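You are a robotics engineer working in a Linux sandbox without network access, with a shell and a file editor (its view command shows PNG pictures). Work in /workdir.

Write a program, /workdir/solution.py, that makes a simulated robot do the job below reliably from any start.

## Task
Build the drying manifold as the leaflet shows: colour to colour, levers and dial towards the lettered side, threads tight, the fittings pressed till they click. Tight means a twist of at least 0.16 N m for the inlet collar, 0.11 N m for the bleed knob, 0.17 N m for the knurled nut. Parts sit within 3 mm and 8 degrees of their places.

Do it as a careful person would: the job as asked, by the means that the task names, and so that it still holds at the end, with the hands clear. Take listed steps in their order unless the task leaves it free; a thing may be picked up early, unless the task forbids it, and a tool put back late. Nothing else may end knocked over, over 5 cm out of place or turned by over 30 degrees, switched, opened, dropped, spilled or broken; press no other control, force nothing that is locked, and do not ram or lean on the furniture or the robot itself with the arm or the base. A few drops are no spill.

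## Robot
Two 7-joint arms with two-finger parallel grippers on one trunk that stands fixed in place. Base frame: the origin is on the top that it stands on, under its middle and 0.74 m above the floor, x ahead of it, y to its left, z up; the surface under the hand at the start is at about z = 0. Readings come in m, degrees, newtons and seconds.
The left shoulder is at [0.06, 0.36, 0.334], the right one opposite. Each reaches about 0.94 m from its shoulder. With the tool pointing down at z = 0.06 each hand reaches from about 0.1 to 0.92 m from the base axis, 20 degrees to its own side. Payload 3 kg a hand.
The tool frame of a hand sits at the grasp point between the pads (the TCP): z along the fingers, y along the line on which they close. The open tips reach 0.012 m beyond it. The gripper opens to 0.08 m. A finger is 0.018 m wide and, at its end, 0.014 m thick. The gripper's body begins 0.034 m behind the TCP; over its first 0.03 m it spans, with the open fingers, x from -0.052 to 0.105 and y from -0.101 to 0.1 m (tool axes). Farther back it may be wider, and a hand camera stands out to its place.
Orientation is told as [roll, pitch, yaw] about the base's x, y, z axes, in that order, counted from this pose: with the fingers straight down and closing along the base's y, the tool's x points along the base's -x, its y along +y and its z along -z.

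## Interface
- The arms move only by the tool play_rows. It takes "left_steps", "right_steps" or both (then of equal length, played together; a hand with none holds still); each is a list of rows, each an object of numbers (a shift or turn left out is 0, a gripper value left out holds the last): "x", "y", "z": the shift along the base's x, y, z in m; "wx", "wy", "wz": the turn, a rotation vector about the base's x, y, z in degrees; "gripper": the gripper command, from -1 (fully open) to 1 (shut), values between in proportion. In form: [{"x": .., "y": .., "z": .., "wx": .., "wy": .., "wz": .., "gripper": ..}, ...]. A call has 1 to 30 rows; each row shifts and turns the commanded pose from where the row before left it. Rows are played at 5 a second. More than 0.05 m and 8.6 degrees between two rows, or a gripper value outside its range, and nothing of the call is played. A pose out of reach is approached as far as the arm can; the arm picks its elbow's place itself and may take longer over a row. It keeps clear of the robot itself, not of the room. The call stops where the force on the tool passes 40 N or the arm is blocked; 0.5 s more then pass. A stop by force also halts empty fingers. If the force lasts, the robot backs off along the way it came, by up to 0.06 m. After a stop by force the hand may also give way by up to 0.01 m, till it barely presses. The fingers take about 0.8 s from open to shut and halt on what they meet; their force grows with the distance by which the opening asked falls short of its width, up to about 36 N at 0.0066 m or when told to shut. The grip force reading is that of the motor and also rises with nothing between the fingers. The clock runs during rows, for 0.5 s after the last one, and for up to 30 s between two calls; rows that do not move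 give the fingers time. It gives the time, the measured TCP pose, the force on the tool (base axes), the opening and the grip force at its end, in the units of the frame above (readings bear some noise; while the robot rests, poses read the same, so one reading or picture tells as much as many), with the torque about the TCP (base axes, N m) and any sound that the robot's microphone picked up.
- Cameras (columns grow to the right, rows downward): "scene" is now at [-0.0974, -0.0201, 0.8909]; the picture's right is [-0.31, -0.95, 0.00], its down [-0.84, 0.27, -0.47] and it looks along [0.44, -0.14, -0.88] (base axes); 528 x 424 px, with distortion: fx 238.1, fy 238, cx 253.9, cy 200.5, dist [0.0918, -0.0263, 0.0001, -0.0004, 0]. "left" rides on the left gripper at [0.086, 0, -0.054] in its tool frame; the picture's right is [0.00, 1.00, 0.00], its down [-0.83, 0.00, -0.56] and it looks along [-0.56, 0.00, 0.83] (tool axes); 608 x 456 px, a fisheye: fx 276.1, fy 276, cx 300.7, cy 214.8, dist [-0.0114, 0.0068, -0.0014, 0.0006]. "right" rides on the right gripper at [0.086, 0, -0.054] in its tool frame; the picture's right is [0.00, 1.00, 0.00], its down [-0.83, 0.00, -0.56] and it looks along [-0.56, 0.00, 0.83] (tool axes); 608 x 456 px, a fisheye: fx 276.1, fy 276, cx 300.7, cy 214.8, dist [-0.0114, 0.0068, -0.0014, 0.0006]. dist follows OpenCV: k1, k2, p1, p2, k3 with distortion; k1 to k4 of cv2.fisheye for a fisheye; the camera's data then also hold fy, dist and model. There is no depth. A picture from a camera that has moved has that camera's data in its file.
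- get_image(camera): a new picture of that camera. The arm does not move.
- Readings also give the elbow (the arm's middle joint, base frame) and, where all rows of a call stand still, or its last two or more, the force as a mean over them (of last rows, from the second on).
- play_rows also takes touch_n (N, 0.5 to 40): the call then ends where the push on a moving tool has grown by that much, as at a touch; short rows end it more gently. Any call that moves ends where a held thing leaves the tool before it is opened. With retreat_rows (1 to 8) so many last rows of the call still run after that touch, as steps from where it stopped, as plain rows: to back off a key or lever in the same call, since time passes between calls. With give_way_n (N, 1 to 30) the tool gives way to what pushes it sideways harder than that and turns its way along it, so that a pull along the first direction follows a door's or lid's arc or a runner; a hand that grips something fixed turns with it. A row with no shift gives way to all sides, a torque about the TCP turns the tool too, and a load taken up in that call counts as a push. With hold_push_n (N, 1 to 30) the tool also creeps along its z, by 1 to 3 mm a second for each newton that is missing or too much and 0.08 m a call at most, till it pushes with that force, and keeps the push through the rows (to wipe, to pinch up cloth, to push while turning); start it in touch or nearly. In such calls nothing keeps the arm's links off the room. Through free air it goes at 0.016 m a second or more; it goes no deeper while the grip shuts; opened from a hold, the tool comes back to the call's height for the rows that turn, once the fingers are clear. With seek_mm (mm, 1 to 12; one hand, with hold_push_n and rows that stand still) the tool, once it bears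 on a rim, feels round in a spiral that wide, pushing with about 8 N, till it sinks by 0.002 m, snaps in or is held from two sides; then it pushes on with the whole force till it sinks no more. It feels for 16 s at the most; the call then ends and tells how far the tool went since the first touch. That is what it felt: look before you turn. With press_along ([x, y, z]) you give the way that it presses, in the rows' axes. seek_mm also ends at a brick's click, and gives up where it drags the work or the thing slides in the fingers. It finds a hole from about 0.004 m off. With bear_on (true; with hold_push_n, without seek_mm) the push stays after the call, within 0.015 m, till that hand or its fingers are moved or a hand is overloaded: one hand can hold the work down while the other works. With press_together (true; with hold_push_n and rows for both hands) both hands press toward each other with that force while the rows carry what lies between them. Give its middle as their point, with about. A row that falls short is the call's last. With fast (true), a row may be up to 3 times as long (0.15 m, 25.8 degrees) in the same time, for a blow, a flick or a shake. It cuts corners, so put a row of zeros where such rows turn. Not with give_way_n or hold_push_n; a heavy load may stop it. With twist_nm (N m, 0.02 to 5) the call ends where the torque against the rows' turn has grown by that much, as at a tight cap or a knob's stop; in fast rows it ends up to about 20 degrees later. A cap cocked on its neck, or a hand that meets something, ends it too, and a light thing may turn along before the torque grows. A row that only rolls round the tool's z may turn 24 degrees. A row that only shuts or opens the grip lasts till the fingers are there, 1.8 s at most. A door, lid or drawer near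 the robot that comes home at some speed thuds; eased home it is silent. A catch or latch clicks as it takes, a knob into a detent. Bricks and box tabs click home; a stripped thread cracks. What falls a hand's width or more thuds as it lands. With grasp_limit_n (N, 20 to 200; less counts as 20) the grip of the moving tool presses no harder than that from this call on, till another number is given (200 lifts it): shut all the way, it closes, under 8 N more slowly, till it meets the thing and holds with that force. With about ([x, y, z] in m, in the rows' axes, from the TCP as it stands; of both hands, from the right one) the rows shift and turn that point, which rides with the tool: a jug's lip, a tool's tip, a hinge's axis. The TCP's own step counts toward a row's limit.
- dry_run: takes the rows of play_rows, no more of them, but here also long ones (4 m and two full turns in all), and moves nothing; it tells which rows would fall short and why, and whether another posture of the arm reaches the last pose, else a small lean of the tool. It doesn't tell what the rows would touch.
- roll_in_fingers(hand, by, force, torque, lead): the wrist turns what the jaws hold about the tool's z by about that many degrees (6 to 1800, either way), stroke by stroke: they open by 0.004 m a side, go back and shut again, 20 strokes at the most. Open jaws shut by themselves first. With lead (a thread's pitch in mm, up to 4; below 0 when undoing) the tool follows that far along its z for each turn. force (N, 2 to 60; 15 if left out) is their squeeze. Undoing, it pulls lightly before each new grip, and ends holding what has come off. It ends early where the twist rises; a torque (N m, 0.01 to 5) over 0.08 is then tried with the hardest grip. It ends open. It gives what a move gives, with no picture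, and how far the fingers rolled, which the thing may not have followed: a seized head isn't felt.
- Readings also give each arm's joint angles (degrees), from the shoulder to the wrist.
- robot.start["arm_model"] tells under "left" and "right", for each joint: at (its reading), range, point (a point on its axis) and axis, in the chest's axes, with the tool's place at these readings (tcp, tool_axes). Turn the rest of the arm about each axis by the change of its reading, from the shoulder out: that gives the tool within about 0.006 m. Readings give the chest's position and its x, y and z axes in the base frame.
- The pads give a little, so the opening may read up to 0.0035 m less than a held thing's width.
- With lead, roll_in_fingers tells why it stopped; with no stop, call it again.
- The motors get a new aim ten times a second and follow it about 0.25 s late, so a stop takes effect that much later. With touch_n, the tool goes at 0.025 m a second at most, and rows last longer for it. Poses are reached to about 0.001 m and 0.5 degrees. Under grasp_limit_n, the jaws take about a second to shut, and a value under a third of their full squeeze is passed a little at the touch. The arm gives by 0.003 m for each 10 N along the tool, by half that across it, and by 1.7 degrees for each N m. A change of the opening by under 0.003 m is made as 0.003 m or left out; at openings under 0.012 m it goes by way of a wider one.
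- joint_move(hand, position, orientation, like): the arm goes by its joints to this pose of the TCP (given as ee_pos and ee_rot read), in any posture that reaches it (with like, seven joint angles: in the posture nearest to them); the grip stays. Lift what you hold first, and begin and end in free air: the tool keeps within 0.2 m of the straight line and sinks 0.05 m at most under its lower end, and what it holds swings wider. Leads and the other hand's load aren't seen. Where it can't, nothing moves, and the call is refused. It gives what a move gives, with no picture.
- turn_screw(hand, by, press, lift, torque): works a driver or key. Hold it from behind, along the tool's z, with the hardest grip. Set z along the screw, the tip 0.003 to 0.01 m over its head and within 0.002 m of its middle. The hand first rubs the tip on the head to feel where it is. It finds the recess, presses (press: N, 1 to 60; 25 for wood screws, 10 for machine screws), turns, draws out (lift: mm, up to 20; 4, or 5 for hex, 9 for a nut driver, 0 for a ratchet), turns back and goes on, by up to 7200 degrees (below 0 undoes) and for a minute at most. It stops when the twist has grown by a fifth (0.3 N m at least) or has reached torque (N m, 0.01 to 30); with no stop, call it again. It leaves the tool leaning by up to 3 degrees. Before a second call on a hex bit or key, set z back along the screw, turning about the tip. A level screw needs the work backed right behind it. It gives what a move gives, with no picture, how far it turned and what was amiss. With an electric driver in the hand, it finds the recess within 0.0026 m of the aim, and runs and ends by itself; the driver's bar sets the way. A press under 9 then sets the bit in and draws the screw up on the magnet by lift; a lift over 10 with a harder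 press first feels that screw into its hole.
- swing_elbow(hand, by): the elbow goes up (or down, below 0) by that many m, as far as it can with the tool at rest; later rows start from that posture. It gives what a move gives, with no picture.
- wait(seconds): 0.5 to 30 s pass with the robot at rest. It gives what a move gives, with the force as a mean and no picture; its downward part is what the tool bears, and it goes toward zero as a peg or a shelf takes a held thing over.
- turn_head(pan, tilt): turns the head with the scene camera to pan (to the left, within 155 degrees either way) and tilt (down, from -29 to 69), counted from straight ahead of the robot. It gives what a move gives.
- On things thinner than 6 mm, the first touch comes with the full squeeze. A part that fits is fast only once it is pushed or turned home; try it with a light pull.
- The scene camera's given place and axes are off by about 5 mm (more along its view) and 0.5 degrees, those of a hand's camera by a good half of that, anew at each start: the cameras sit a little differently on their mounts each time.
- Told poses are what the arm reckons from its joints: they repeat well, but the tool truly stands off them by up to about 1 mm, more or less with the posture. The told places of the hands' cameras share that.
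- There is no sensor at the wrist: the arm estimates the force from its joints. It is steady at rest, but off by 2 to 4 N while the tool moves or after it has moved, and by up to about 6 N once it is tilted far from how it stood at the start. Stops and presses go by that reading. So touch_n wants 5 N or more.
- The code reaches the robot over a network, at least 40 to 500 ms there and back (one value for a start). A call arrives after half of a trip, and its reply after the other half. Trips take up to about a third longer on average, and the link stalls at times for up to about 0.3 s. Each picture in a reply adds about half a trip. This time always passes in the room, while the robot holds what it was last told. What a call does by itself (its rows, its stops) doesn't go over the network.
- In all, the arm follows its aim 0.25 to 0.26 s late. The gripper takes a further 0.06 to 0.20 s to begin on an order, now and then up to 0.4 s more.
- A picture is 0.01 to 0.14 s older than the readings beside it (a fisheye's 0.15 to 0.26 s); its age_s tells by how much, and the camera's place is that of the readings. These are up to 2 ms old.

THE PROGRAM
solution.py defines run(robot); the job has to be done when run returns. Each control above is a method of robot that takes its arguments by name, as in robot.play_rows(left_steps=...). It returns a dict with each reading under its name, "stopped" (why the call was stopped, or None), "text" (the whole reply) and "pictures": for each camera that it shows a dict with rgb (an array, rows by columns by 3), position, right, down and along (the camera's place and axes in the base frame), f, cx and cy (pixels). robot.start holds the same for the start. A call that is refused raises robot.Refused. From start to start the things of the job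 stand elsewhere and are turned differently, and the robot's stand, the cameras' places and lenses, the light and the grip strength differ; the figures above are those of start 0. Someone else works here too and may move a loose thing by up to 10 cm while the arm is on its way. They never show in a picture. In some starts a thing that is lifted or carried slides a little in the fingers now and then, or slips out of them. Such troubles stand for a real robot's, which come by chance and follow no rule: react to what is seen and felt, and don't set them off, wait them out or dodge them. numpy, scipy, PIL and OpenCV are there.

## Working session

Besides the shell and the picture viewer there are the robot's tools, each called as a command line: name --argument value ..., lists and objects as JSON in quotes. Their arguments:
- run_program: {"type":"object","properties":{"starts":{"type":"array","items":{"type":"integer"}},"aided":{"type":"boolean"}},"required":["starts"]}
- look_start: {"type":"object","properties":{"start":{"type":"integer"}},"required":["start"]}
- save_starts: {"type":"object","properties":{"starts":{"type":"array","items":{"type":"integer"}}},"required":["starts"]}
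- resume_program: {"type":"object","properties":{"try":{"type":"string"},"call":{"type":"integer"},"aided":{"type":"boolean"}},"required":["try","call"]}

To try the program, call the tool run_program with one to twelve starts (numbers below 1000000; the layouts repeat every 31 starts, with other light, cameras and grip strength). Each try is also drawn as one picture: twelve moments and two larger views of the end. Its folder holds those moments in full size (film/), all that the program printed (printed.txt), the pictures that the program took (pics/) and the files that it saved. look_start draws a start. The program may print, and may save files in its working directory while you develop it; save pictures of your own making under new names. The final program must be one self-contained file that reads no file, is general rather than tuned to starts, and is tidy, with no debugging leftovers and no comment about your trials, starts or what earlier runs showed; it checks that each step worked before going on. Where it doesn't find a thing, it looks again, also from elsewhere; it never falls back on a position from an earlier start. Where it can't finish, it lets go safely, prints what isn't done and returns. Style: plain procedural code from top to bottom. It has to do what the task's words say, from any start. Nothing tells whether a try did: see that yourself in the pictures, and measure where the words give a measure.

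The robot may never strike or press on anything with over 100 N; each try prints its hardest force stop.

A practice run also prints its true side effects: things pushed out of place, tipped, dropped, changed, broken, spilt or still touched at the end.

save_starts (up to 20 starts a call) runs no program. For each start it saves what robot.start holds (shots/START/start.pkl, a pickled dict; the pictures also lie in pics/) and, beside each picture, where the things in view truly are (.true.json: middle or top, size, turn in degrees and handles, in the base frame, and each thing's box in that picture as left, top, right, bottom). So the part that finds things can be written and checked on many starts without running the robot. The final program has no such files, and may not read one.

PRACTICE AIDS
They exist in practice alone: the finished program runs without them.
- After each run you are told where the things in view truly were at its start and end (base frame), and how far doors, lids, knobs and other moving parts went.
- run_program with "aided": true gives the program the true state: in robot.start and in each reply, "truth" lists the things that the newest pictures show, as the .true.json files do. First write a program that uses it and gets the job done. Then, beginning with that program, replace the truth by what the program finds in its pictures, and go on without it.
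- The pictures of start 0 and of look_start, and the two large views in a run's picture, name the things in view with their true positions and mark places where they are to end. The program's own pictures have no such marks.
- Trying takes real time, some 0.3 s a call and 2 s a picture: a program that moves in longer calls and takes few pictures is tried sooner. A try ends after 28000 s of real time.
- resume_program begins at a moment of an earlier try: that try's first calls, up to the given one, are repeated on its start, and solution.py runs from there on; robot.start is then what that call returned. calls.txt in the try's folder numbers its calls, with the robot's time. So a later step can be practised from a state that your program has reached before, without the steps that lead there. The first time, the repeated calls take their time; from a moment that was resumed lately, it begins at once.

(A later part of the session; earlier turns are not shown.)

```bash
cd /workdir && cat dev/parts/20_camera.py dev/parts/30_fit.py dev/parts/35_bench.py
```

```text
# ---------------------------------------------------------------- cameras

def project(view, points):
    """The pixels at which a view shows these points."""
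    seen = (points - view['pose'][:3, 3]) @ view['pose'][:3, :3]
    radius, depth, k = length(seen[..., :2]) + 1e-12, seen[..., 2], view['dist']
    if view['model'] == 'fisheye':
        angle = np.arctan2(radius, depth)
        square = angle * angle
        scale = angle * (1 + square * (k[0] + square * (k[1] + square * (k[2] + square * k[3])))) / radius
    else:
        depth = np.maximum(depth, 0.6 * radius)
        square = (radius / depth) ** 2
        scale = (1 + square * (k[0] + square * (k[1] + square * k[4]))) / depth
    return seen[..., :2] * scale[..., None] * (view['f'], view['fy']) + (view['cx'], view['cy'])


def sample(image, pixels):
    """The image's values at these pixels, 0 outside it."""
    grid = np.asarray(pixels, np.float32).reshape(-1, pixels.shape[-2], 2)
    values = cv2.remap(image, grid, None, cv2.INTER_LINEAR)
    return values.reshape(pixels.shape[:-1] + image.shape[2:])


def photograph(camera):
    view = dict(state['robot'].get_image(camera=camera)['pictures'][camera], camera=camera)
    view['told'] = shift(view['position'])
    view['told'][:3, :3] = np.stack([view['right'], view['down'], view['along']], axis=1)
    view['hand'] = placed(hand_shape(width(camera))[:3], tool(camera)) if camera in HANDS else []
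    return develop(view)


# Each paint: its hue and how far that may stray, its ranges of saturation and brightness, the weight of its
# edges, and how it stands out: by its colour, by being darker, or by any contrast.
PAINTS = {
    'red': (0, 10, (0.48, 2), (0.1, 9), 1, 'colour'),
    'yellow': (45, 9, (0.62, 2), (0.15, 9), 1, 'colour'),
    'green': (125, 40, (0.3, 2), (0.08, 9), 1, 'colour'),
    'blue': (222, 25, (0.36, 2), (0.1, 9), 1, 'colour'),
    'orange': (18, 8, (0.58, 2), (0.15, 9), 1, 'colour'),
    'wood': (37, 9, (0.24, 0.6), (0.2, 9), 1, 'colour'),
    'rack': (25, 6, (0.35, 0.66), (0.15, 9), 0.5, 'contrast'),
    'brass': (42, 12, (0.62, 2), (0.12, 9), 1.5, 'colour'),
    'coloured': (0, 999, (0.3, 2), (0.05, 9), 1, 'colour'),
    'black': (0, 999, (-1, 0.5), (-1, 0.33), 1, 'darker'),
    'slate': (0, 999, (-1, 0.35), (-1, 0.55), 1, 'contrast'),
    'steel': (0, 999, (-1, 0.27), (0.14, 9), 1, 'contrast'),
    'white': (0, 999, (-1, 0.2), (0.4, 9), 1, 'contrast'),
    'pleats': (0, 999, (-1, 0.45), (0.15, 9), 0.5, 'contrast'),
    'lever': (0, 999, (-1, 0.4), (0.15, 9), 0.7, 'contrast'),
    'face': (0, 999, (-1, 0.7), (0.14, 9), 0.7, 'contrast'),
    'mirror': (0, 999, (-1, 2), (-1, 9), 0.4, 'contrast'),
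    'gap': (0, 999, (-1, 2), (-1, 9), 1, 'contrast'),
    'hole': (0, 999, (-1, 2), (-1, 9), 2.5, 'darker')}


def painted(view, paint):
    """A map of how much each pixel looks like this paint."""
    if paint not in view['paints']:
        hue, stray, (pale, rich), (dark, bright) = PAINTS[paint][:4]
        hues, saturation, value = np.moveaxis(cv2.cvtColor(view['colours'] / 255, cv2.COLOR_RGB2HSV), -1, 0)
        inside = np.min([(stray - abs((hues - hue + 180) % 360 - 180)) / 6, (saturation - pale) / 0.12,
                         (rich - saturation) / 0.12, (value - dark) / 0.1, (bright - value) / 0.1], axis=0)
        view['paints'][paint] = np.uint8(255 * np.clip(0.5 + inside, 0, 1))
    return view['paints'][paint]


def in_sight(view, points, screens=()):
    """Which points lie in the picture, hidden neither by the camera's own hand nor by the screens."""
    pixels = project(view, points)
    rows, columns = view['rgb'].shape[:2]
    inside = ((pixels > 3) & (pixels < (columns - 4, rows - 4))).all(axis=1)
    inside &= length(pixels - (view['cx'], view['cy'])) < 1.04 * view['f']
    eye = view['pose'][:3, 3]
    distance = length(points - eye)
    return inside & (cast(view['hand'] + list(screens), eye, unit(points - eye))[1] > distance - 2.5 * MM)


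def balance(views, points, colour):
    """The gains that give the surface at these points this colour."""
    seen = np.vstack([sample(view['rgb'], project(view, points))[in_sight(view, points)] for view in views])
    return np.float32(colour / np.maximum(np.median(seen, axis=0), 10))


def develop(view):
    """Applies what is known of the camera's mount and colour cast to a view."""
    lens = cameras[view['camera']]
    view['pose'] = view['told'] @ nudge(lens['mount'])
    view['colours'] = cv2.GaussianBlur(np.float32(view['rgb']), (0, 0), 0.7) * lens['gains']
    view['tones'], view['paints'] = np.log(view['colours'] + 20), {}
    grey = view['tones'].mean(axis=2)
    view['detail'] = cv2.GaussianBlur(grey, (0, 0), 1.5) - cv2.GaussianBlur(grey, (0, 0), 6)
    return view


# ---------------------------------------------------------------- fitting shapes to pictures

def outline(shape, eye, spacing):
    """Points along the edges of a shape that show from eye, with their outward directions and their paints."""
    facing = frame(eye, middle_of(shape) - eye, (0.31, 0.53, 0.79))[:3, :3]
    points, along, owners = [], [], []
    for index, each in enumerate(shape):
        corners = each['corners']
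        seen = (corners - eye) @ facing
        flat = seen[:, :2] * (seen[0, 2] / seen[:, 2:])
        loop = cv2.convexHull(np.float32(flat / MM), returnPoints=False)[:, 0]
        onward = np.roll(loop, -1)
        sides = length(flat[onward] - flat[loop])
        run = np.cumsum(sides)
        count = max(12, int(run[-1] / spacing))
        at = (np.arange(count) + 0.5) * run[-1] / count
        side = np.searchsorted(run, at)
        along.append((corners[onward] - corners[loop])[side])
        points.append(corners[onward[side]] - along[-1] * ((run[side] - at) / sides[side])[:, None])
        owners += [index] * count
    points = np.vstack(points)
    outward = unit(cross(np.vstack(along), points - eye))
    both = np.vstack([points - 0.4 * MM * outward, points + 0.9 * MM * outward])
    inside, outside = cast(shape, eye, both - eye)[0].reshape(2, -1)
    paints = np.array([each['paint'] for each in shape] + [''])
    keep = (inside == owners) & (paints[inside] != paints[outside])
    return points[keep], outward[keep], paints[inside[keep]]


def solve(residual, give, drift):
    """The step that makes residual small, with outliers set aside; give and drift hold it near its origin."""
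    first = residual(np.zeros(len(give)))
    slopes = np.stack([(residual(step * 1e-3) - first) / 1e-3 for step in np.diag(give)], axis=1)
    step = np.zeros(len(give))
    for scale in (4, 2, 1, 0.7, 0.7, 0.7):
        weighted = slopes.T / (1 + ((first + slopes @ step) / scale) ** 2)
        step = -np.linalg.solve(weighted @ slopes + 4 * np.eye(len(give)), weighted @ first + 4 * drift / give)
    return step * give


def nudge(step):
    """The pose change for three shifts (m) and three turns (degrees)."""
    return shift(step[:3]) @ turn(step[3:6], length(step[3:6]))


def marks(shape, pose, view, screens, spacing):
    """A shape's edge points in a view: in its own frame, as pixels, their normals, their paints, and the share hidden."""
    points, outward, paints = outline(shape, apply(inverse(pose), view['pose'][:3, 3]), spacing)
    keep = in_sight(view, apply(pose, points + MM * outward), screens)
    pixels, beside = project(view, apply(pose, np.stack([points[keep], (points + 0.1 * MM * outward)[keep]])))
    return points[keep], pixels, unit(beside - pixels), paints[keep], (~keep).sum()


def edge_strength(view, paint, pixels, normals, margin):
    """How much these pixels look like the border of something of this paint, from 0 up."""
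    inner, outer = pixels - margin * normals, pixels + margin * normals
    step = sample(view['tones'], outer) - sample(view['tones'], inner)
    kind = PAINTS[paint][5]
    strength = np.maximum(step.sum(axis=-1) / 1.73, 0) if kind == 'darker' else length(step)
    strength = strength * sample(painted(view, paint), inner - normals) / 255
    if kind == 'colour':
        strength = strength * (1 - sample(painted(view, paint), outer + normals) / 300)
    return strength


def edges(shape, pose, view, screens, reach):
    """The shape's edge points with the pixels where the view shows them, their normals and their weights."""
    points, pixels, normals, paints, _ = marks(shape, pose, view, screens, size_of(shape) / 30)
    offsets = np.arange(-reach, reach + 0.1, 0.5)
    weights = np.zeros(len(points))
    for paint in set(paints):
        own = paints == paint
        across = normals[own][:, None]
        strength = edge_strength(view, paint, pixels[own][:, None] + offsets[:, None] * across, across, 1)
        best = (strength * (1 - 0.5 * (offsets / reach) ** 2)).argmax(axis=1)
        near = strength * (abs(offsets - offsets[best][:, None]) < 1.6)
        peak = np.maximum(near - 0.6 * near.max(axis=1, keepdims=True), 0)
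        pixels[own] += across[:, 0] * (peak @ offsets / (peak.sum(axis=1) + 1e-9))[:, None]
        weights[own] = np.clip(near.max(axis=1) / 0.25 - 0.15, 0, 1) * min(1, PAINTS[paint][4])
    return points, pixels, normals, weights


def misfit(view, pose, found):
    points, pixels, normals, weights = found
    return ((project(view, apply(pose, points)) - pixels) * normals).sum(axis=1) * weights


def refine(shape, pose, views, screens, give, reaches=(6, 4, 3, 2), axes=np.eye(4)):
    """The pose moved so that the shape's edges meet those in the views.

    give tells how far it may go along and round each of the axes, in m and degrees."""
    about = shift(apply(pose, middle_of(shape)) - axes[:3, 3]) @ axes
    moved, drift = lambda step: about @ nudge(step) @ inverse(about) @ pose, np.zeros(6)
    for reach in reaches:
        found = [edges(shape, moved(drift), view, screens, reach) for view in views]
        drift = drift + solve(lambda step: np.concatenate(
            [misfit(view, moved(drift + step), each) for view, each in zip(views, found)]), np.array(give), drift)
    return moved(drift)


def likeness(shape, pose, views, screens, shifts=np.zeros((1, 3)), slack=0.0):
    """How well the views show the shape at this pose, from 0 to 1, for each of the shifts."""
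    middle = apply(pose, middle_of(shape))
    agreed, asked = np.zeros(len(shifts)), 12.0
    for view in views:
        _, pixels, normals, paints, hidden = marks(shape, pose, view, screens, size_of(shape) / 14)
        agreed, asked = agreed + 0.15 * hidden, asked + 0.5 * hidden
        slide = project(view, middle + shifts) - project(view, middle)
        margin = 1.5 + slack * view['f'] / length(middle - view['pose'][:3, 3])
        for paint in set(paints):
            own = paints == paint
            spots = pixels[own] + slide[:, None]
            along = normals[own] @ [[0, 1], [-1, 0]] * margin
            clutter = length(sample(view['tones'], spots + along) - sample(view['tones'], spots - along))
            strength = edge_strength(view, paint, spots, normals[own], margin) - 0.6 * clutter
            agreed += PAINTS[paint][4] * np.clip(strength / 0.3, 0, 1).sum(axis=1)
            asked += PAINTS[paint][4] * own.sum()
    return agreed / asked


def search(shape, poses, views, screens, span, step):
    """For each pose the best of its shifts on a level grid, with its likeness; the best first."""
    line = np.arange(-span, span + step / 2, step)
    shifts = np.array([(x, y, 0) for x in line for y in line])
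    results = []
    for pose in poses:
        scores = likeness(shape, pose, views, screens, shifts, step / 2)
        results.append((scores.max(), shift(shifts[scores.argmax()]) @ pose))
    return sorted(results, key=lambda result: -result[0])


# ---------------------------------------------------------------- the block, the board and what stands round them

def level_grid(middle, half_x, half_y, cell):
    xs, ys = np.arange(-half_x, half_x, cell), np.arange(-half_y, half_y, cell)
    return middle + np.stack(np.broadcast_arrays(xs[:, None], ys[None], 0), axis=-1)


def sight_kit(view):
    """The rough poses of the block and the board in the head's picture, or None."""
    table = level_grid(np.array([0.42, 0, BLOCK_TOP]), 0.3, 0.65, 4 * MM)
    cameras['scene']['gains'] = balance([view], table[::5, ::5].reshape(-1, 3), np.array([135, 135, 128]))
    develop(view)
    orange = cv2.GaussianBlur(np.float32(sample(painted(view, 'orange'), project(view, table))), (0, 0), 14)
    middle = table.reshape(-1, 3)[orange.argmax()]
    score, block = search(BLOCK_FACE, [shift(middle) @ turn(UP, yaw) for yaw in range(0, 360, 4)],
                          [view], [], 0.06, 5 * MM)[0]
    if score < 0.35:
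        return None
    block = refine(BLOCK_FACE, block, [view], [], (0.01, 0.01, 1e-6, 1e-3, 1e-3, 4), (3, 2, 2))
    beneath = shift([block[0, 3], block[1, 3], BOARD_TOP])
    board = search(BOARD, [beneath @ turn(UP, yaw) for yaw in range(-40, 41, 2)], [view],
                   placed(BLOCK_BODY, block), 0.12, 5 * MM)[0][1]
    return block, refine(BOARD, board, [view], placed(BLOCK_BODY, block), (0.01, 0.01, 1e-6, 1e-3, 1e-3, 2), (3, 2, 2))


def calibrate(hand, views, block):
    """Finds the hand camera's colour cast and true mount from its views of the block; gives the block's pose."""
    lens = cameras[hand]
    wood = apply(block, [(x, y, BOARD_TOP - BLOCK_TOP) for x in (-0.11, -0.095, 0.095, 0.11)
                         for y in np.arange(-0.3, 0.3, 0.01)])
    lens['gains'] = balance(views, wood, np.array([170, 144, 104]))
    for view in views:
        develop(view)
    block = search(BLOCK_FACE, [block @ turn(UP, yaw) for yaw in (-3, -1.5, 0, 1.5, 3)], views, [], 0.024, 3 * MM)[0][1]
    give, drift = np.array([5 * MM] * 3 + [0.6] * 3 + [0.01, 0.01, 0.7 * MM, 0.1, 0.1, 3, 1]), np.zeros(13)

    def mounted(unknowns):
        return [dict(view, pose=view['told'] @ nudge(unknowns)) for view in views]

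    def residual(unknowns):
        return np.concatenate([misfit(view, block @ nudge(unknowns[6:]), each) + unknowns[12] * each[3]
                               for view, each in zip(mounted(unknowns), found)])

    for reach in (9, 7, 5, 3, 2.5, 2.5):
        found = [edges(BLOCK_FACE, block @ nudge(drift[6:]), view, [], reach) for view in mounted(drift)]
        drift = drift + solve(lambda step: residual(drift + step), give, drift)
    lens['mount'] = drift[:6]
    for view in views:
        develop(view)
    return block @ nudge(drift[6:])


def fixtures():
    """Everything that stands on the table, but for the parts."""
    return (placed(BOARD + LEAFLET, world['board']) + placed(BLOCK, world['block']) + world['cloths']
            + [each for hand in HANDS for each in placed(ARM_FOOT, shift(arms[hand]['points'][0] * (1, 1, 0)))])


def near(pieces, point, distance):
    return [each for each in pieces if (each['normals'] @ point + each['offsets']).max() < distance]


def heights(pieces, points):
    """The height of the topmost piece over each point; 0 where there is only the table."""
    top = np.zeros(points.shape[:-1])
    for each in pieces:
        low, high = each['corners'].min(axis=0), each['corners'].max(axis=0)
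        over = (points[..., 0] >= low[0]) & (points[..., 0] <= high[0]) & (points[..., 1] >= low[1]) & (points[..., 1] <= high[1])
        rise = each['normals'][:, 2:] + 1e-9
        level = -(each['normals'][:, :2] @ points[over][:, :2].T + each['offsets'][:, None]) / rise
        upper = np.where(rise > 0, level, 9).min(axis=0)
        top[over] = np.maximum(top[over], upper * (upper > np.where(rise < 0, level, -9).max(axis=0)))
    return top


def gathered(views, image_of, points, screens=()):
    """What each view shows at these points, NaN where it doesn't show them."""
    flat = points.reshape(-1, 3)
    layers = []
    for view in views:
        values = np.float32(sample(image_of(view), project(view, points)))
        values[~in_sight(view, flat, screens).reshape(points.shape[:-1])] = np.nan
        layers.append(values)
    return np.ma.masked_invalid(layers)


def find_cloths(pair):
    """Convex pieces round the large coloured things beside the board, from two views taken side by side."""
    grid = level_grid(pair[0]['pose'][:3, 3] * (1, 1, 0), 0.26, 0.2, 4 * MM)
    levels, unlike = np.arange(0, 0.11, 3 * MM), []
    for level in levels:
        one, two = gathered(pair, lambda view: view['detail'], grid + UP * level).filled(0)
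        alike, first, second = (cv2.GaussianBlur(product, (0, 0), 3) for product in (one * two, one * one, two * two))
        unlike.append(1 - alike / np.sqrt(first * second + 1e-10))
    grid[..., 2] = levels[cv2.medianBlur(np.uint8(np.argmin(unlike, axis=0)), 7)]
    colour = gathered(pair, lambda view: painted(view, 'coloured'), grid)
    rich = (colour.filled(0).min(axis=0) > 128) & (heights(fixtures(), grid) == 0)
    count, labels = cv2.connectedComponents(cv2.morphologyEx(np.uint8(rich), cv2.MORPH_OPEN, np.ones((9, 9))))
    grid[..., 2] *= cv2.erode(np.uint8(~colour.mask.any(axis=0)), np.ones((11, 11)))
    tops = [grid[labels == label] + UP * MM for label in range(1, count)]
    return [piece(np.vstack([top, top * (1, 1, 0)]) / MM, None) for top in tops]
```

```bash
cd /workdir && cat dev/parts/40_parts.py dev/parts/50_motion.py dev/parts/55_look.py
```

```text
# ---------------------------------------------------------------- finding the parts

def family(kind):
    return kind.split()[-1]


def postures(kind):
    """The ways in which a part can rest on a level surface, as rotations."""
    standing = {'valve': range(0, 360, 45), 'gauge': range(0, 180, 15), 'eye': range(0, 180, 10)}.get(family(kind), [0])
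    ways = [turn(UP, yaw) for yaw in standing]
    if kind not in ('eye', 'gauge', 'filter'):
        ways += [turn(UP, yaw) @ turn(AHEAD, 180) for yaw in standing]
    rolls = (68, -68) if family(kind) == 'valve' else (0,)
    return ways + [turn(UP, yaw) @ turn(SIDEWAYS, 90) @ turn(UP, roll) for yaw in range(0, 360, 15) for roll in rolls]


def resting(shape, rotation, point):
    """The pose of a shape that is turned like this and rests on a level surface at point."""
    middle = apply(rotation, middle_of(shape))
    return shift(point - np.r_[middle[:2], apply(rotation, corners_of(shape))[:, 2].min()]) @ rotation


def body(part):
    return placed(SHAPES[part['kind']], part['pose'])


def centre(part):
    return apply(part['pose'], middle_of(SHAPES[part['kind']]))


def surroundings(*but):
    return fixtures() + [each for part in world['parts'] if part['pose'] is not None
                         and not any(part is other for other in but) for each in body(part)]


def views_of(point, views, screens, count):
    """The nearest views that show the space round a point."""
    ring = point + np.array([(0, 0, 0), (0.012, 0, 0), (-0.012, 0, 0), (0, 0.012, 0), (0, -0.012, 0)])
    showing = [view for view in views if in_sight(view, ring, screens).sum() >= 3]
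    return sorted(showing, key=lambda view: length(view['pose'][:3, 3] - point))[:count]


def salience(view, paint):
    """A map of where a part of this paint may be.

    Bare metal shows as a grey patch on something else, or as edges of several directions close together."""
    patches = painted(view, paint) / np.float32(255)
    if paint != 'steel':
        return patches
    dx, dy = (cv2.Sobel(view['tones'], cv2.CV_32F, *order) / 8 for order in ((1, 0), (0, 1)))
    damping = ((dx * dx + dy * dy).sum(axis=2) + 0.05 ** 2) * 255 / (cv2.dilate(painted(view, paint), np.ones((3, 3))) + 1.0)
    xx, xy, yy = (cv2.GaussianBlur((a * b).sum(axis=2) / damping, (0, 0), 7) for a, b in ((dx, dx), (dx, dy), (dy, dy)))
    alone = cv2.GaussianBlur(patches, (0, 0), 5) - 1.5 * cv2.GaussianBlur(patches, (0, 0), 24)
    return np.maximum(2 * (xx + yy - np.hypot(xx - yy, 2 * xy)), alone)


def supports():
    return placed(BOARD, world['board']) + placed(BLOCK_BODY, world['block'])


def find_spots(views, paints, middle, half_x, half_y):
    """For each paint the points, a little above the surface, where a part of it may be."""
    grid = level_grid(middle, half_x, half_y, 3 * MM)
    solid = surroundings()
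    ground = heights(solid, grid)
    grid[..., 2] = ground + 0.008
    free = ground <= heights(supports(), grid) + MM
    weights = [in_sight(view, grid.reshape(-1, 3), solid).reshape(free.shape) / length(grid - view['pose'][:3, 3]) ** 5
               for view in views]
    spots = {}
    for paint in paints:
        fused = sum(weight * sample(salience(view, paint), project(view, grid)) for view, weight in zip(views, weights))
        fused = cv2.GaussianBlur(np.float32(free * fused / (sum(weights) + 10)), (0, 0), 2.2)
        spots[paint] = grid[(fused >= cv2.dilate(fused, np.ones((11, 11)))) & (fused > 0.28)]
    return spots


def on_rack(level):
    return BOARD_TOP + MM < level < BLOCK_TOP - 0.01


def groundings(shape, pose):
    """The pose raised or lowered onto each surface that lies under the shape's middle; a stem may stand in a rack."""
    under = level_grid(apply(pose, shape[0]['corners'].mean(axis=0)), 3 * MM, 3 * MM, 5.9 * MM)
    grounds = set(heights(supports(), under).round(3).ravel())
    if on_rack(max(grounds)) and pose[2, 2] > 0.9 and pose[2, 3] < max(grounds) - 4 * MM:
        grounds = [RACK_FLOOR]
    return [raised(pose, ground - apply(pose, corners_of(shape))[:, 2].min()) for ground in grounds]


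def settle(shape, pose, views, screens):
    """Refines a resting part's pose; it may lean only where it lies over a step."""
    pose = refine(shape, pose, views, screens, (5 * MM, 5 * MM, 1e-6, 1e-3, 1e-3, 10), (6, 4))
    inner = apply(pose, 0.9 * corners_of(shape) + 0.1 * middle_of(shape))
    if len(views) > 1 and np.ptp(heights(supports(), inner)) > MM:
        return refine(shape, pose, views, screens, (5 * MM, 5 * MM, 3 * MM, 10, 10, 10), (5, 5, 4, 3, 2))
    return refine(shape, pose, views, screens, (5 * MM, 5 * MM, 1e-6, 1e-3, 1e-3, 10), (3, 2))


def best_at(kind, spot, views, screens):
    """The likeliest pose of a part of this kind near a spot, with its likeness."""
    shape = SHAPES[kind]
    ground = heights(supports(), spot[None])[0]
    poses = [resting(shape, way, np.r_[spot[:2], ground]) for way in postures(kind)]
    if on_rack(ground):
        poses += [resting(shape, way, np.r_[spot[:2], RACK_FLOOR]) for way in postures(kind) if way[2, 2] > 0.9]
    found = search(shape, poses, views[:1], screens, 3 * MM * (4 + int(size_of(shape) / 0.014)), 3 * MM)
    poses = [pose for _, pose in found[:5]] + [pose for _, pose in found[5:] if abs(pose[2, 2]) > 0.9][:3]
    if kind == 'gauge':
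        poses += [pose @ turn(UP, 180) for pose in poses]
    found = search(shape, [each for pose in poses for each in groundings(shape, pose)], views[:3], screens, 9 * MM, 3 * MM)
    poses = [settle(shape, pose, views, screens) for score, pose in found[:3] if score > max(0.3, 0.8 * found[0][0])]
    return max([(likeness(shape, pose, views, screens)[0], pose) for pose in poses],
               key=lambda result: result[0], default=(0, None))


def paint_of(kind):
    return {'filter': 'black', 'eye': 'black', 'nut': 'steel', 'knob': 'steel', 'gauge': 'steel'}.get(kind, SHAPES[kind][0]['paint'])


def overlaps(kind, pose):
    """Whether a part at this pose would lie inside something else than the board."""
    solid = surroundings()[len(BOARD):]
    return any(near(solid, each['corners'].mean(axis=0), -MM) for each in placed(SHAPES[kind], pose))


def find_parts(views, middle, half_x, half_y):
    """Gives a pose to each part without one that the views show in this area."""
    for metal in (False, True):
        kinds = sorted({part['kind'] for part in world['parts'] if part['pose'] is None
                        and (paint_of(part['kind']) == 'steel') == metal})
        finds = []
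        for paint, spots in find_spots(views, set(map(paint_of, kinds)), middle, half_x, half_y).items():
            for spot in spots:
                screens = near(surroundings(), spot, 0.07)
                showing = views_of(spot + UP * 0.01, views, screens, 4)
                finds += [(*best_at(kind, spot, showing, screens), kind) for kind in kinds
                          if showing and paint_of(kind) == paint]
        for score, pose, kind in sorted(finds, key=lambda find: -find[0]):
            part = next((part for part in world['parts'] if part['kind'] == kind and part['pose'] is None), None)
            if part and score > LIKE_ENOUGH and not overlaps(kind, pose):
                part.update(pose=pose, score=score)


# ---------------------------------------------------------------- moving

CRUISE = 0.135


class Setback(Exception):
    """A step didn't work."""


def require(condition, trouble):
    if not condition:
        raise Setback(trouble)


def command(name, **arguments):
    state['reading'] = getattr(state['robot'], name)(**arguments)
    return state['reading']


def width(hand):
    return state['reading'][hand + '_width']


def row_of(step, twist):
    return {key: float(value) for key, value in zip(('x', 'y', 'z', 'wx', 'wy', 'wz'), np.r_[step, twist])}


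def rows_along(start, path):
    rows = []
    for pose in path:
        step, twist = gap(start, pose)
        count = int(max(length(step) / 0.048, length(twist) / 8.4)) + 1
        rows += [row_of(step / count, twist / count) for _ in range(count)]
        start = pose
    return rows


def still(count):
    return [{'x': 0.0} for _ in range(count)]


def play(hand, rows, **options):
    for first in range(0, len(rows), 30):
        reply = command('play_rows', **{hand + '_steps': rows[first:first + 30]}, **options)
        if reply['stopped']:
            break
    return reply


def move(hand, path, opening=None, **options):
    """Goes through the poses of path and tells whether the tool arrived."""
    rows = rows_along(tool(hand), path) + still(2)
    if opening is not None:
        rows[0]['gripper'] = 1 - opening / 0.04
    play(hand, rows, **options)
    distance, angle = apart(tool(hand), path[-1])
    return distance < 4 * MM and angle < 3


def jaws(hand, opening):
    play(hand, [{'gripper': 1 - opening / 0.04}] + still(1))


def backed(pose, by):
    return pose @ shift(-UP * by)


def held_by(hand):
    return next((part for part in world['parts'] if part['hand'] == hand), None)


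def lift_needed(shape, pose):
    """How far a shape that rides on the tool has to be raised from this pose to pass over everything."""
    lift = max(0, CRUISE - apply(pose, corners_of(shape))[:, 2].min())
    while 'board' in world and clearance(placed(shape, raised(pose, lift)), placed(LEAFLET, world['board'])) < 0.015:
        lift += 0.02
    return lift


def crossing(hand, start, goal, long_way):
    """Poses that lead from start to goal round the arm's own foot, rolling the short or the long way."""
    swing = angle_between(start[:3, 2], goal[:3, 2])
    axis = cross(start[:3, 2], goal[:3, 2]) + 1e-9 * AHEAD
    rest = inverse(turn(axis, swing) @ start) @ goal
    roll = heading(rest[:3, 0])
    roll -= 360 * np.sign(roll) * long_way
    foot = arms[hand]['points'][0][:2]
    nearest = min(0.33, length(start[:2, 3] - foot), length(goal[:2, 3] - foot))
    count = int(max(apart(start, goal)[0] / 0.095, np.hypot(swing, roll) / 24.5)) + 1
    path = []
    for part in np.linspace(0, 1, count + 1):
        pose = turn(axis, swing * part) @ start @ turn(UP, roll * part)
        pose[:3, 3] = start[:3, 3] + part * (goal[:3, 3] - start[:3, 3])
        pose[:2, 3] = foot + unit(pose[:2, 3] - foot) * max(nearest, length(pose[:2, 3] - foot))
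        path.append(pose)
    return path


def route(hand, goal, onward=()):
    """A path up, over everything and down to goal from which the arm can go on through more poses; or None."""
    part = held_by(hand)
    shape = hand_shape(0.08) + (placed(SHAPES[part['kind']], part['hold']) if part else [])
    for long_way in (False, True):
        path = crossing(hand, tool(hand), goal, long_way)
        lifts = np.array([lift_needed(shape, pose) for pose in path])
        levels = lifts + [pose[2, 3] for pose in path]
        levels = np.minimum(np.maximum.accumulate(levels), np.maximum.accumulate(levels[::-1])[::-1])
        path = [raised(pose, level - pose[2, 3]) for pose, level in zip(path, levels)] + [goal]
        if follow(hand, path + list(onward), joints(hand)):
            return path
    return None


def allowed(hand, path):
    """Whether the robot itself finds a path in reach."""
    rows = [row_of(*gap(a, b)) for a, b in zip([tool(hand)] + path, path)]
    return 'every row is in reach' in state['robot'].dry_run(**{hand + '_steps': rows})


def travel(hand, goal, opening=None, onward=()):
    """Takes the tool over everything to goal, feeling its way down at the end."""
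    path = route(hand, goal, onward)
    require(path, 'out of reach')
    if goal[2, 3] > CRUISE + 0.04:
        require(move(hand, path, opening), 'stopped on the way')
    else:
        require(move(hand, path[:-1], opening) and move(hand, path[-1:], touch_n=8), 'stopped on the way')


def park(hand):
    side = 1 if hand == 'left' else -1
    spot = tool_down([0.33, 0.68 * side, 0.33], 30 * side)
    if apart(tool(hand), spot)[0] > 0.01:
        travel(hand, spot)


# ---------------------------------------------------------------- looking

CAMERA_AT = np.array([0.086, 0, -0.054])
CAMERA_ALONG = np.array([-0.56, 0, 0.83])


def strain(hand, point):
    """How far a point lies from the distance at which the arm works best."""
    return abs(length(point[:2] - arms[hand]['points'][0][:2]) - 0.48)


def look_from(hand, eye, yaw, pitch):
    """A view from as near to eye as the arm gets, or None."""
    pose = tool_down(eye, yaw, pitch) @ shift(-CAMERA_AT)
    inward = unit(np.r_[0.42, 0.25 if hand == 'left' else -0.25, pose[2, 3]] - pose[:3, 3])
    for step in np.arange(0, 0.15, 0.02):
        path = route(hand, shift(inward * step) @ pose)
        if path:
            move(hand, path, 0.08)
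            return photograph(hand)
    return None


def look_at(point, count=2, first_yaw=0):
    """Close views of a point from sides that differ."""
    screens = [each for each in surroundings() if not near([each], point, 0.012)] + placed(BLOCK_BODY, world['block'])
    ring = point + np.array([(0, 0, 0), (0.02, 0, 0), (-0.02, 0, 0), (0, 0.02, 0), (0, -0.02, 0)])
    options = []
    for hand, yaw, pitch, distance in itertools.product(HANDS, range(first_yaw, first_yaw + 360, 30), (-15, 0, 15, 30), (0.17, 0.21, 0.26)):
        pose = tool_down(point, yaw, pitch) @ shift(-CAMERA_AT - CAMERA_ALONG * distance)
        eye = apply(pose, CAMERA_AT)
        if lift_needed(hand_shape(0.08), pose) < 0.012:
            hidden = (cast(screens, eye, unit(ring - eye))[1] < length(ring - eye) - 5 * MM).sum()
            options.append((hidden + 20 * distance + abs(pitch - 5) / 20 + 6 * strain(hand, point), hand, pose, unit(eye - point)))
    views, sides = [], []
    for _, hand, pose, side in sorted(options, key=lambda option: option[0])[:150]:
        if len(views) < count and all(angle_between(side, other) > 40 for other in sides):
            path = route(hand, pose)
            if path and allowed(hand, path):
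                park(OTHER[hand])
                move(hand, path, 0.08)
                views.append(photograph(hand))
                sides.append(side)
    return views


def seat_of(part):
    return world['block'] @ part['seat']


def sight_block(views, screens):
    """Brings the poses of the block and of what is mounted on it up to date."""
    block = refine(BLOCK_FACE, world['block'], views, screens, (3 * MM, 3 * MM, 1e-6, 1e-3, 1e-3, 1.5), (8, 5, 3, 2.5))
    require(likeness(BLOCK_FACE, block, views, screens)[0] > 0.35, 'the block is not where it was')
    for part in world['parts']:
        if part['mounted']:
            part['pose'] = block @ inverse(world['block']) @ part['pose']
    world['block'] = block


# The survey's views: ahead and aside of the board's middle, height, yaw and pitch; the first two see the cloths.
SURVEY = [(0.14, 0.37, 0.28, 90, 25), (0.08, 0.37, 0.28, 90, 25), (0.07, 0.27, 0.24, 0, 20), (-0.08, 0.27, 0.24, 0, 34),
          (-0.085, 0.08, 0.24, 0, 34), (0.085, 0.08, 0.24, 0, 15), (0.05, 0.06, 0.21, 80, 15), (0.05, 0.13, 0.21, -90, 5)]


def sweep(hand, stations):
    """One hand's views over its half of the board."""
    side = 1 if hand == 'left' else -1
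    park(OTHER[hand])
    views = [look_from(hand, world['board'][:3, 3] * (1, 1, 0) + (x, side * y, z), side * yaw, pitch)
             for x, y, z, yaw, pitch in stations]
    return [view for view in views if view]


def survey():
    """Finds the block, the board, the cloths and the parts, and calibrates the hands' cameras."""
    for hand in HANDS:
        move(hand, [raised(tool(hand), max(0, 0.33 - tool(hand)[2, 3]))])
        park(hand)
    found = sight_kit(photograph('scene'))
    require(found, 'the block is not in sight')
    world['block'], world['board'] = found
    views = {hand: sweep(hand, SURVEY) for hand in HANDS}
    for hand in HANDS:
        world['block'] = calibrate(hand, views[hand], found[0])
    both = views['left'] + views['right']
    sight_block(both, [])
    world['board'] = refine(BOARD, world['board'], both, placed(BLOCK_BODY, world['block']),
                            (0.01, 0.01, 1e-6, 1e-3, 1e-3, 2), (16, 10, 6, 3))
    world['cloths'] = [each for hand in HANDS for each in find_cloths(views[hand][:2])]
    find_parts(both, world['board'][:3, 3] + 0.02 * AHEAD, 0.3, 0.4)


def confirm(part, views):
    """Fits a part anew where it is thought to be; it loses its pose if the views don't show it there."""
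    spot = centre(part)
    screens = near(surroundings(part), spot, 0.09)
    known = settle(SHAPES[part['kind']], part['pose'], views, screens)
    score, pose = max((likeness(SHAPES[part['kind']], known, views, screens)[0], known),
                      best_at(part['kind'], spot, views, screens), key=lambda result: result[0])
    part.update(pose=None, last=spot)
    if score > SURE and not overlaps(part['kind'], pose):
        part.update(pose=pose, score=score)


def locate(part):
    """Looks closely at a part; if it isn't where it was seen last, looks for it nearby and then everywhere."""
    for search_round in range(4):
        if part['pose'] is None and search_round < 2 and part['last'] is not None:
            views = look_at(part['last'], 3, 15 * search_round)
            find_parts(views, part['last'], 0.15, 0.15)
        if part['pose'] is None:
            views = [view for hand in HANDS for view in sweep(hand, SURVEY[2:])]
            find_parts(views, world['board'][:3, 3] + 0.02 * AHEAD, 0.36, 0.45)
        if part['pose'] is not None:
            confirm(part, look_at(centre(part)))
        if part['pose'] is not None:
            return
    raise Setback('not found')
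```

```bash
cd /workdir && cat dev/parts/60_plan.py; cat dev/main.py dev/config.py dev/hooks.py
```

```text
# ---------------------------------------------------------------- choosing grips

# How each part is taken near its top and near its foot: the level (mm) that the fingers may reach, and its width there.
GRIPS = {'filter': ((27, 36), (21, 36)), 'collar': ((35, 34), (21, 56)), 'eye': ((40, 16), (34, 38)),
         'nut': ((10, 25), (5.5, 16)), 'knob': ((14, 26), (10, 7)), 'gauge': ((43, 18), (22, 14)),
         'stopper': ((15.5, 20), (11, 11.6)), 'valve': ((30, 20), (11, 11.6)), 'tail': ((28, 12), (21, 17))}
PAD = np.array([(x, 0, z) for x in (-9, 9) for z in (-6, 12)]) * MM
FLATS = {'valve': [AHEAD], 'gauge': [SIDEWAYS, -SIDEWAYS], 'eye': [SIDEWAYS, -SIDEWAYS]}
SPINS = {'valve': [0], 'gauge': [0], 'eye': [0, 180], 'nut': [90, -90]}


def grip_at(kind, end, rotation):
    """A grip near the top or the foot of a part, with the tool turned like this in the part's frame."""
    limit, across = np.array(GRIPS[family(kind)][end == 'foot']) * MM
    reach = apply(rotation, PAD)[:, 2]
    lever_hidden = family(kind) == 'valve' and end == 'top' and rotation[0, 0] < 0
    return dict(end=end, width=across, risk=3 * lever_hidden,
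                pose=raised(rotation, limit - (reach.max() if end == 'foot' else reach.min())))


def square_grips(part):
    """The grips from above that lie flat against a part."""
    shape, up = SHAPES[part['kind']], part['pose'][2, :3]
    level = heading(up) if part['kind'] not in ('eye', 'gauge') else 90 * round(heading(up) / 90)
    rolls = range(0, 360, 15) if abs(up[2]) > 0.7 else (level, level + 180)
    turns = [turn(UP, roll) @ turn(SIDEWAYS, lean) @ FINGERS_DOWN for roll in rolls for lean in range(-180, 180, 15)]
    grips = [grip_at(part['kind'], end, each) for each in turns if each[:3, 2] @ up < -0.7 for end in ('top', 'foot')]
    return [grip for grip in grips if abs(clearance(placed(hand_shape(grip['width']), grip['pose']), shape)) < 0.8 * MM]


def pinches(part):
    """Grips across a lying part at any angle; it may turn in them, so they serve only to move it."""
    middle = apply(part['pose'], SHAPES[part['kind']][0]['corners'].mean(axis=0))
    grid = level_grid(middle, 0.07, 0.07, MM)
    footprint = grid[heights(body(part), grid) > 0]
    grips = []
    for yaw, offset in itertools.product(range(0, 360, 15), np.array([0, 4, -4, 9, -9, 16, -16, 24, -24]) * MM):
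        axes = tool_down(middle, yaw) @ shift(AHEAD * offset)
        points = apply(inverse(axes), footprint)
        points = points[abs(points[:, 0]) < 10 * MM]
        if len(points) < 80:
            continue
        low, high = points[:, 1].min() - MM / 2, points[:, 1].max() + MM / 2
        first, second = (points[abs(points[:, 1] - end) < 1.5 * MM, 0] for end in (low, high))
        skew = max(0, first.min() - second.max(), second.min() - first.max())
        grips += [dict(end='any', width=high - low, risk=3 + (abs(offset) + skew) / (5 * MM),
                       pose=inverse(part['pose']) @ axes @ shift(SIDEWAYS * (low + high) / 2) @ turn(SIDEWAYS, lean))
                  for lean in range(-45, 46, 15) if high - low < 0.072]
    return grips


def room_at(pose, opening, solid):
    """The room round the open hand at this pose and on its way there; below 0 where it would touch something."""
    shape = hand_shape(opening)
    if clearance(placed(shape, pose), solid) < 0.7 * MM:
        return -1
    return min(clearance(placed(shape, each), solid) for each in (raised(pose, 8 * MM), backed(pose, 0.025), backed(pose, 0.05)))


def fitted(grip, part, solid):
    """The grip clear of the ground, opened as wide and set as deep as there is room for; or None."""
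    pose = part['pose'] @ grip['pose']
    if clearance(placed(hand_shape(grip['width'] + 5 * MM), raised(pose, 8 * MM)), solid) < 0:
        return None
    for slack, shallower in np.array([(14, 0), (9, 0), (9, 3), (5, 0), (5, 3)]) * MM:
        opening = min(grip['width'] + slack, 0.08)
        tips = apply(pose, corners_of(hand_shape(opening)[:2]))
        lift = max(0, (heights(supports(), tips) + 1.5 * MM - tips[:, 2]).max()) + shallower
        goal = raised(pose, lift)
        room = room_at(goal, opening, solid) if lift < 8.6 * MM else -1
        if room > min(3 * MM, slack / 4) and clearance(placed(hand_shape(opening), goal), body(part)) > 1.5 * MM:
            cost = (22 - min(room / MM, 8) - (slack - shallower) / MM) / 3 + angle_between(goal[:3, 2], -UP) / 12
            return dict(grip, pose=inverse(part['pose']) @ goal, opening=opening, cost=cost + grip['risk'])
    return None


def takings(part, grips, solid):
    """Those of these grips with which a hand can take a part where it rests, the best first."""
    solid = near(solid, centre(part), 0.25) + TABLE
    options = []
    for hand, grip in itertools.product(HANDS, filter(None, [fitted(grip, part, solid) for grip in grips])):
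        goal = part['pose'] @ grip['pose']
        failed = sum(other == hand and apart(goal, pose)[1] < 25 for other, pose in part['tried'])
        options.append((grip['cost'] + 8 * strain(hand, goal[:3, 3]) + 2 * failed + goal[0, 0] / 4, hand, grip, goal))
    for _, hand, grip, goal in sorted(options, key=lambda option: option[0]):
        path = strain(hand, goal[:3, 3]) < 0.42 and route(hand, backed(goal, 0.05), [goal])
        if path and allowed(hand, path + [goal]):
            yield hand, grip


def any_taking(part, solid):
    """The best hand and grip with which to move a part at all, or None."""
    lying = abs(part['pose'][2, 2]) < 0.7
    return next(takings(part, square_grips(part) + (pinches(part) if lying else []), solid), None)


def in_the_way(part):
    """The loose parts that keep the hands from this one."""
    loose = [other for other in world['parts'] if other is not part and other['pose'] is not None and not other['mounted']]
    for count in range(1, 5):
        nearest = sorted(loose, key=lambda other: length(centre(other) - centre(part)) - 2 * centre(other)[2])[:count]
        taking = any_taking(part, surroundings(part, *nearest))
        if taking:
            goal = part['pose'] @ taking[1]['pose']
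            return [other for other in nearest if room_at(goal, taking[1]['opening'], body(other)) < 3 * MM]
    return []


def squared(kind, hold):
    """A part's pose in the hand; a round part's x axis is laid along the tool's."""
    return hold if family(kind) in FLATS else frame(hold[:3, 3], hold[:3, 2], AHEAD)


def seating(hand, part, hold):
    """The best turn about its seat for a part held like this, or None."""
    solid = near(surroundings(part), seat_of(part)[:3, 3], 0.25)
    opening = (GRIPS[family(part['kind'])][0][1] + 9) * MM
    options = []
    for spin in SPINS.get(family(part['kind']), range(-180, 180, 15)):
        goal = seat_of(part) @ turn(UP, spin) @ inverse(squared(part['kind'], hold))
        room = room_at(goal, opening, solid)
        if room > MM:
            options.append((goal[0, 0] - min(room / MM, 10), spin, goal))
    return next((spin for _, spin, goal in sorted(options, key=lambda option: option[0])
                 if route(hand, raised(goal, 0.06), [goal @ turn(UP, by) for by in (0, 30, -30)])), None)


def meeting(giver, part, hold):
    """The giving hand's pose and the other hand's grip for handing a part over, or None."""
    kind, gives = part['kind'], inverse(hold)
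    solid = surroundings(part) + TABLE
    takes = [grip_at(kind, 'top', frame(0 * UP, -UP, x)) for x in FLATS.get(family(kind), [gives[:3, 1], -gives[:3, 1]])]
    takes = [grip for grip in takes if seating(OTHER[giver], part, inverse(grip['pose'])) is not None and clearance(
        placed(hand_shape(grip['width'] + 0.012), grip['pose']), placed(hand_shape(GRIPS[family(kind)][1][1] * MM), gives)) > MM]
    pair = frame(gives[:3, 3], gives[:3, 2] + UP, gives[:3, 2] - UP + 0.01 * gives[:3, 0])
    facing = frame(0 * UP, SIDEWAYS * (1 if giver == 'right' else -1), -UP)
    for roll, yaw, ahead, grip in itertools.product((0, 20, -20, 45, -45, 90, -90, 135, -135, 180), (0, 25, -25), (0.38, 0.46), takes):
        pose = shift([ahead, 0, 0.22]) @ turn(UP, yaw) @ turn(SIDEWAYS, roll) @ facing @ inverse(pair)
        give, take = pose @ gives, pose @ grip['pose']
        hands = placed(hand_shape(0.04), give) + placed(hand_shape(0.04), take)
        if (max(give[2, 2], take[2, 2]) < 0.1 and clearance(hands, solid) > 0.02 and route(giver, give, [backed(give, 0.06)])
                and route(OTHER[giver], backed(take, 0.12), [take])):
            return give, grip
    return None


def straight(grip):
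    return grip['end'] == 'top' and grip['pose'][2, 2] < -0.999


def by_foot(grip):
    return grip['end'] == 'foot' and grip['pose'][2, 2] > -0.01 and grip['pose'][2, 0] < 0.01


def plan(part):
    """The hand and grip with which a part gets to its seat, straight or by way of the other hand; or None."""
    grips = square_grips(part)
    for hand, grip in itertools.islice(takings(part, filter(straight, grips), surroundings(part)), 8):
        if seating(hand, part, inverse(grip['pose'])) is not None:
            return hand, grip
    for hand, grip in itertools.islice(takings(part, filter(by_foot, grips), surroundings(part)), 8):
        if meeting(hand, part, inverse(grip['pose'])):
            return hand, grip
    return None


def in_its_turn(part, pose, question):
    """The answer to a question about a part at this pose, once the parts before it are mounted."""
    poses = [other['pose'] for other in world['parts']]
    for other in itertools.takewhile(lambda other: other is not part, world['parts']):
        other['pose'] = seat_of(other)
    part['pose'] = pose
    answer = question(part)
    for other, before in zip(world['parts'], poses):
        other['pose'] = before
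    return answer


def easy_to_take(part):
    taking = any_taking(part, surroundings(part))
    return taking is not None and taking[1]['cost'] < 7


def free_spots(part):
    """Level places within both arms' reach, the roomiest first."""
    grid = level_grid(np.array([0.3, 0, 0]), 0.24, 0.3, 5 * MM)
    grid[..., 2] = heights(surroundings(part), grid)
    flat = cv2.morphologyEx(np.float32(grid[..., 2]), cv2.MORPH_GRADIENT, np.ones((3, 3))) < MM
    room = 5 * MM * cv2.distanceTransform(np.uint8(flat & (grid[..., 2] < BOARD_TOP + MM)), cv2.DIST_L2, 5)
    worth = (np.minimum(room, 0.045) - 0.15 * length(grid - (0.22, 0, 0)) + 0.05) * (room > 0.02)
    spots = []
    for index in np.argsort(-worth.ravel())[:(worth > 0).sum()]:
        spot = grid.reshape(-1, 3)[index]
        if len(spots) < 12 and all(length(spot - other) > 0.04 for other in spots):
            spots.append(spot)
    return spots


def laydown(hand, part, hold, rotation):
    """A pose, turned like rotation but for its yaw, where this hand can put a part down and it is easy to take again."""
    shape = SHAPES[part['kind']]
    solid = surroundings(part) + TABLE
    opening = min(np.ptp(apply(hold, corners_of(shape))[:, 1]) + 8 * MM, 0.08)
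    fallback = None
    for spot, yaw in itertools.product(free_spots(part), (0, 45, -45, 90, -90, 135, -135, 180)):
        pose = resting(shape, turn(UP, yaw) @ rotation, spot)
        goal = pose @ inverse(hold)
        if (room_at(raised(goal, MM), opening, solid) > 3 * MM and clearance(placed(shape, raised(pose, 0.012)), solid) > 0.01
                and route(hand, raised(goal, 0.04), [goal])):
            chosen = in_its_turn(part, pose, plan)
            if chosen and chosen[1]['cost'] < 2:
                return pose
            fallback = pose if fallback is None else fallback
    return fallback


# ======== development wrapper
import pickle, time, os, sys
exec(open('/workdir/dev/config.py').read())
np.set_printoptions(suppress=True, linewidth=200, precision=1)
LOG = open('log.txt', 'w', buffering=1); T0 = time.time(); D = dict(n=0, pics=0, truth=[], part=None)
NAMES = {'filter': 'pleated filter', 'collar': 'inlet collar', 'eye': 'hanging eye', 'nut': 'knurled nut', 'knob': 'bleed knob', 'gauge': 'pressure gauge', 'stopper': 'blanking stopper'}
def log(*a): print(*a, file=LOG)
_print = print
def print(*a, **k):
    _print(*a, **k)
    if 'file' not in k: log('!!', *a)
class Proxy:
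    def __init__(s, r): s.r = r; s.start = r.start; s.Refused = r.Refused
    def __getattr__(s, name):
        def call(**k):
            r = getattr(s.r, name)(**k); D['n'] += 1
            if name == 'get_image': D['truth'] = r.get('truth', []); D['pics'] += 1
            special = {a: b for a, b in k.items() if a not in ('left_steps', 'right_steps', 'touch_n', 'camera')}
            if name == 'dry_run':
                if 'every row is in reach' not in r: log('   dry_run:', r['text'][:150].replace('\n', ' '))
            elif r.get('stopped') or special or r.get('heard'):
                h = k.get('hand') or ('left' if 'left_steps' in k else 'right')
                extra = {a: b for a, b in r.items() if not a.startswith(('left_', 'right_', 'chest', 'head')) and a not in ('t', 'text', 'pictures', 'truth') and b is not None}
                log(f"   #{D['n']} {name} {h[0]} {special or ''} {extra} p{np.array(r[h + '_ee_pos']) * 1000} f{r[h + '_ft_force']} w{r[h + '_width'] * 1000:.1f}")
            return r
        return call
def versus(part):
    n = NAMES.get(part['kind'], part['kind'].replace('tail', 'hose tail'))
    pose = tool(part['hand']) @ part['hold'] if part['hand'] else part['pose']
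    ts = [t for t in D['truth'] if t['name'] == n]
    if pose is None: return f'nopose true {[t["centre"] for t in ts]}'
    c = apply(pose, middle_of(SHAPES[part['kind']])); out = f"at {c * 1000} tilt {angle_between(pose[:3, 2], UP):.0f}"
    if not ts: return out
    t = min(ts, key=lambda t: length(c - t['centre']))
    out += f" err {(c - t['centre']) * 1000} true tilt {t['tilt']}"
    if family(part['kind']) in FLATS and t['tilt'] < 20: out += f" yaw {heading(pose[:3, 0]):.0f} true {(t['yaw'] + 90) % 360 - 180}"
    return out
def wrap(name, before=None, after=None):
    f = globals()[name]
    def g(*a, **k):
        if before: before(*a)
        r = f(*a, **k)
        if after: after(r, *a)
        return r
    globals()[name] = g
def checkpoint(tag, part):
    i = [p is part for p in world['parts']].index(True)
    log(f"== {tag} {i} {part['kind']} call {D['n']} t {state['reading']['t']:.0f} real {time.time() - T0:.0f}")
    pickle.dump(dict(world=world, cameras=cameras, arms=arms, n=D['n'], i=i, tag=tag), open(f"ck_{D['n']}.pkl", 'wb'))
wrap('mount', lambda p: checkpoint('mount', p))
wrap('relocate', lambda p: checkpoint('relocate', p))
wrap('confirm', None, lambda r, p, v: log(f" confirm pic{D['pics']} n{len(v)} {p.get('score', 0):.2f}", versus(p)))
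wrap('pick', lambda h, p, g: log(f" pick {p['kind']} {h} {g['end']} w{g['width'] * 1000:.0f} o{g['opening'] * 1000:.0f} cost {g['cost']:.1f} lean {angle_between((p['pose'] @ g['pose'])[:3, 2], -UP):.0f}"),
     lambda r, h, p, g: log(f"  picked pic{D['pics']} w{width(h) * 1000:.1f}"))
wrap('regard', lambda p, v, g: log('  regard before', versus(p)), lambda r, p, v, g: log(f"  regard after pic{D['pics']} {r:.2f}", versus(p)))
wrap('hand_over', None, lambda r, p: log(f"  handed w{width(p['hand']) * 1000:.1f}"))
wrap('enter', None, lambda r, p: log(f"  entered rise {rise(p) * 1000:.1f}"))
wrap('release', lambda h, p: log(f"  release rise {rise(p) * 1000:.1f}"))
wrap('sight_block', None, lambda r, v, s: log('  block', world['block'][:2, 3] * 1000, f"{heading(world['block'][:3, 0]):.1f}", [(t['centre'], t['yaw']) for t in D['truth'] if t['name'] == 'manifold block']))
exec(open('/workdir/dev/hooks.py').read())
_run = run
def run(robot):
    robot = Proxy(robot)
    try:
        if RESUME:
            ck = pickle.load(open(RESUME, 'rb')); world.update(ck['world']); cameras.update(ck['cameras']); arms.update(ck['arms'])
            state.update(robot=robot, reading=robot.wait(seconds=0.5)); D['n'] = ck['n'] + 1
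            resumed(ck)
        else:
            _run(robot)
    finally:
        log(f"== end call {D['n']} t {state['reading']['t']:.0f} real {time.time() - T0:.0f}")
RESUME=None
def resumed(ck):
    for part in world['parts'][ck['i']:]:
        persist(part['kind'], mount, part)
```

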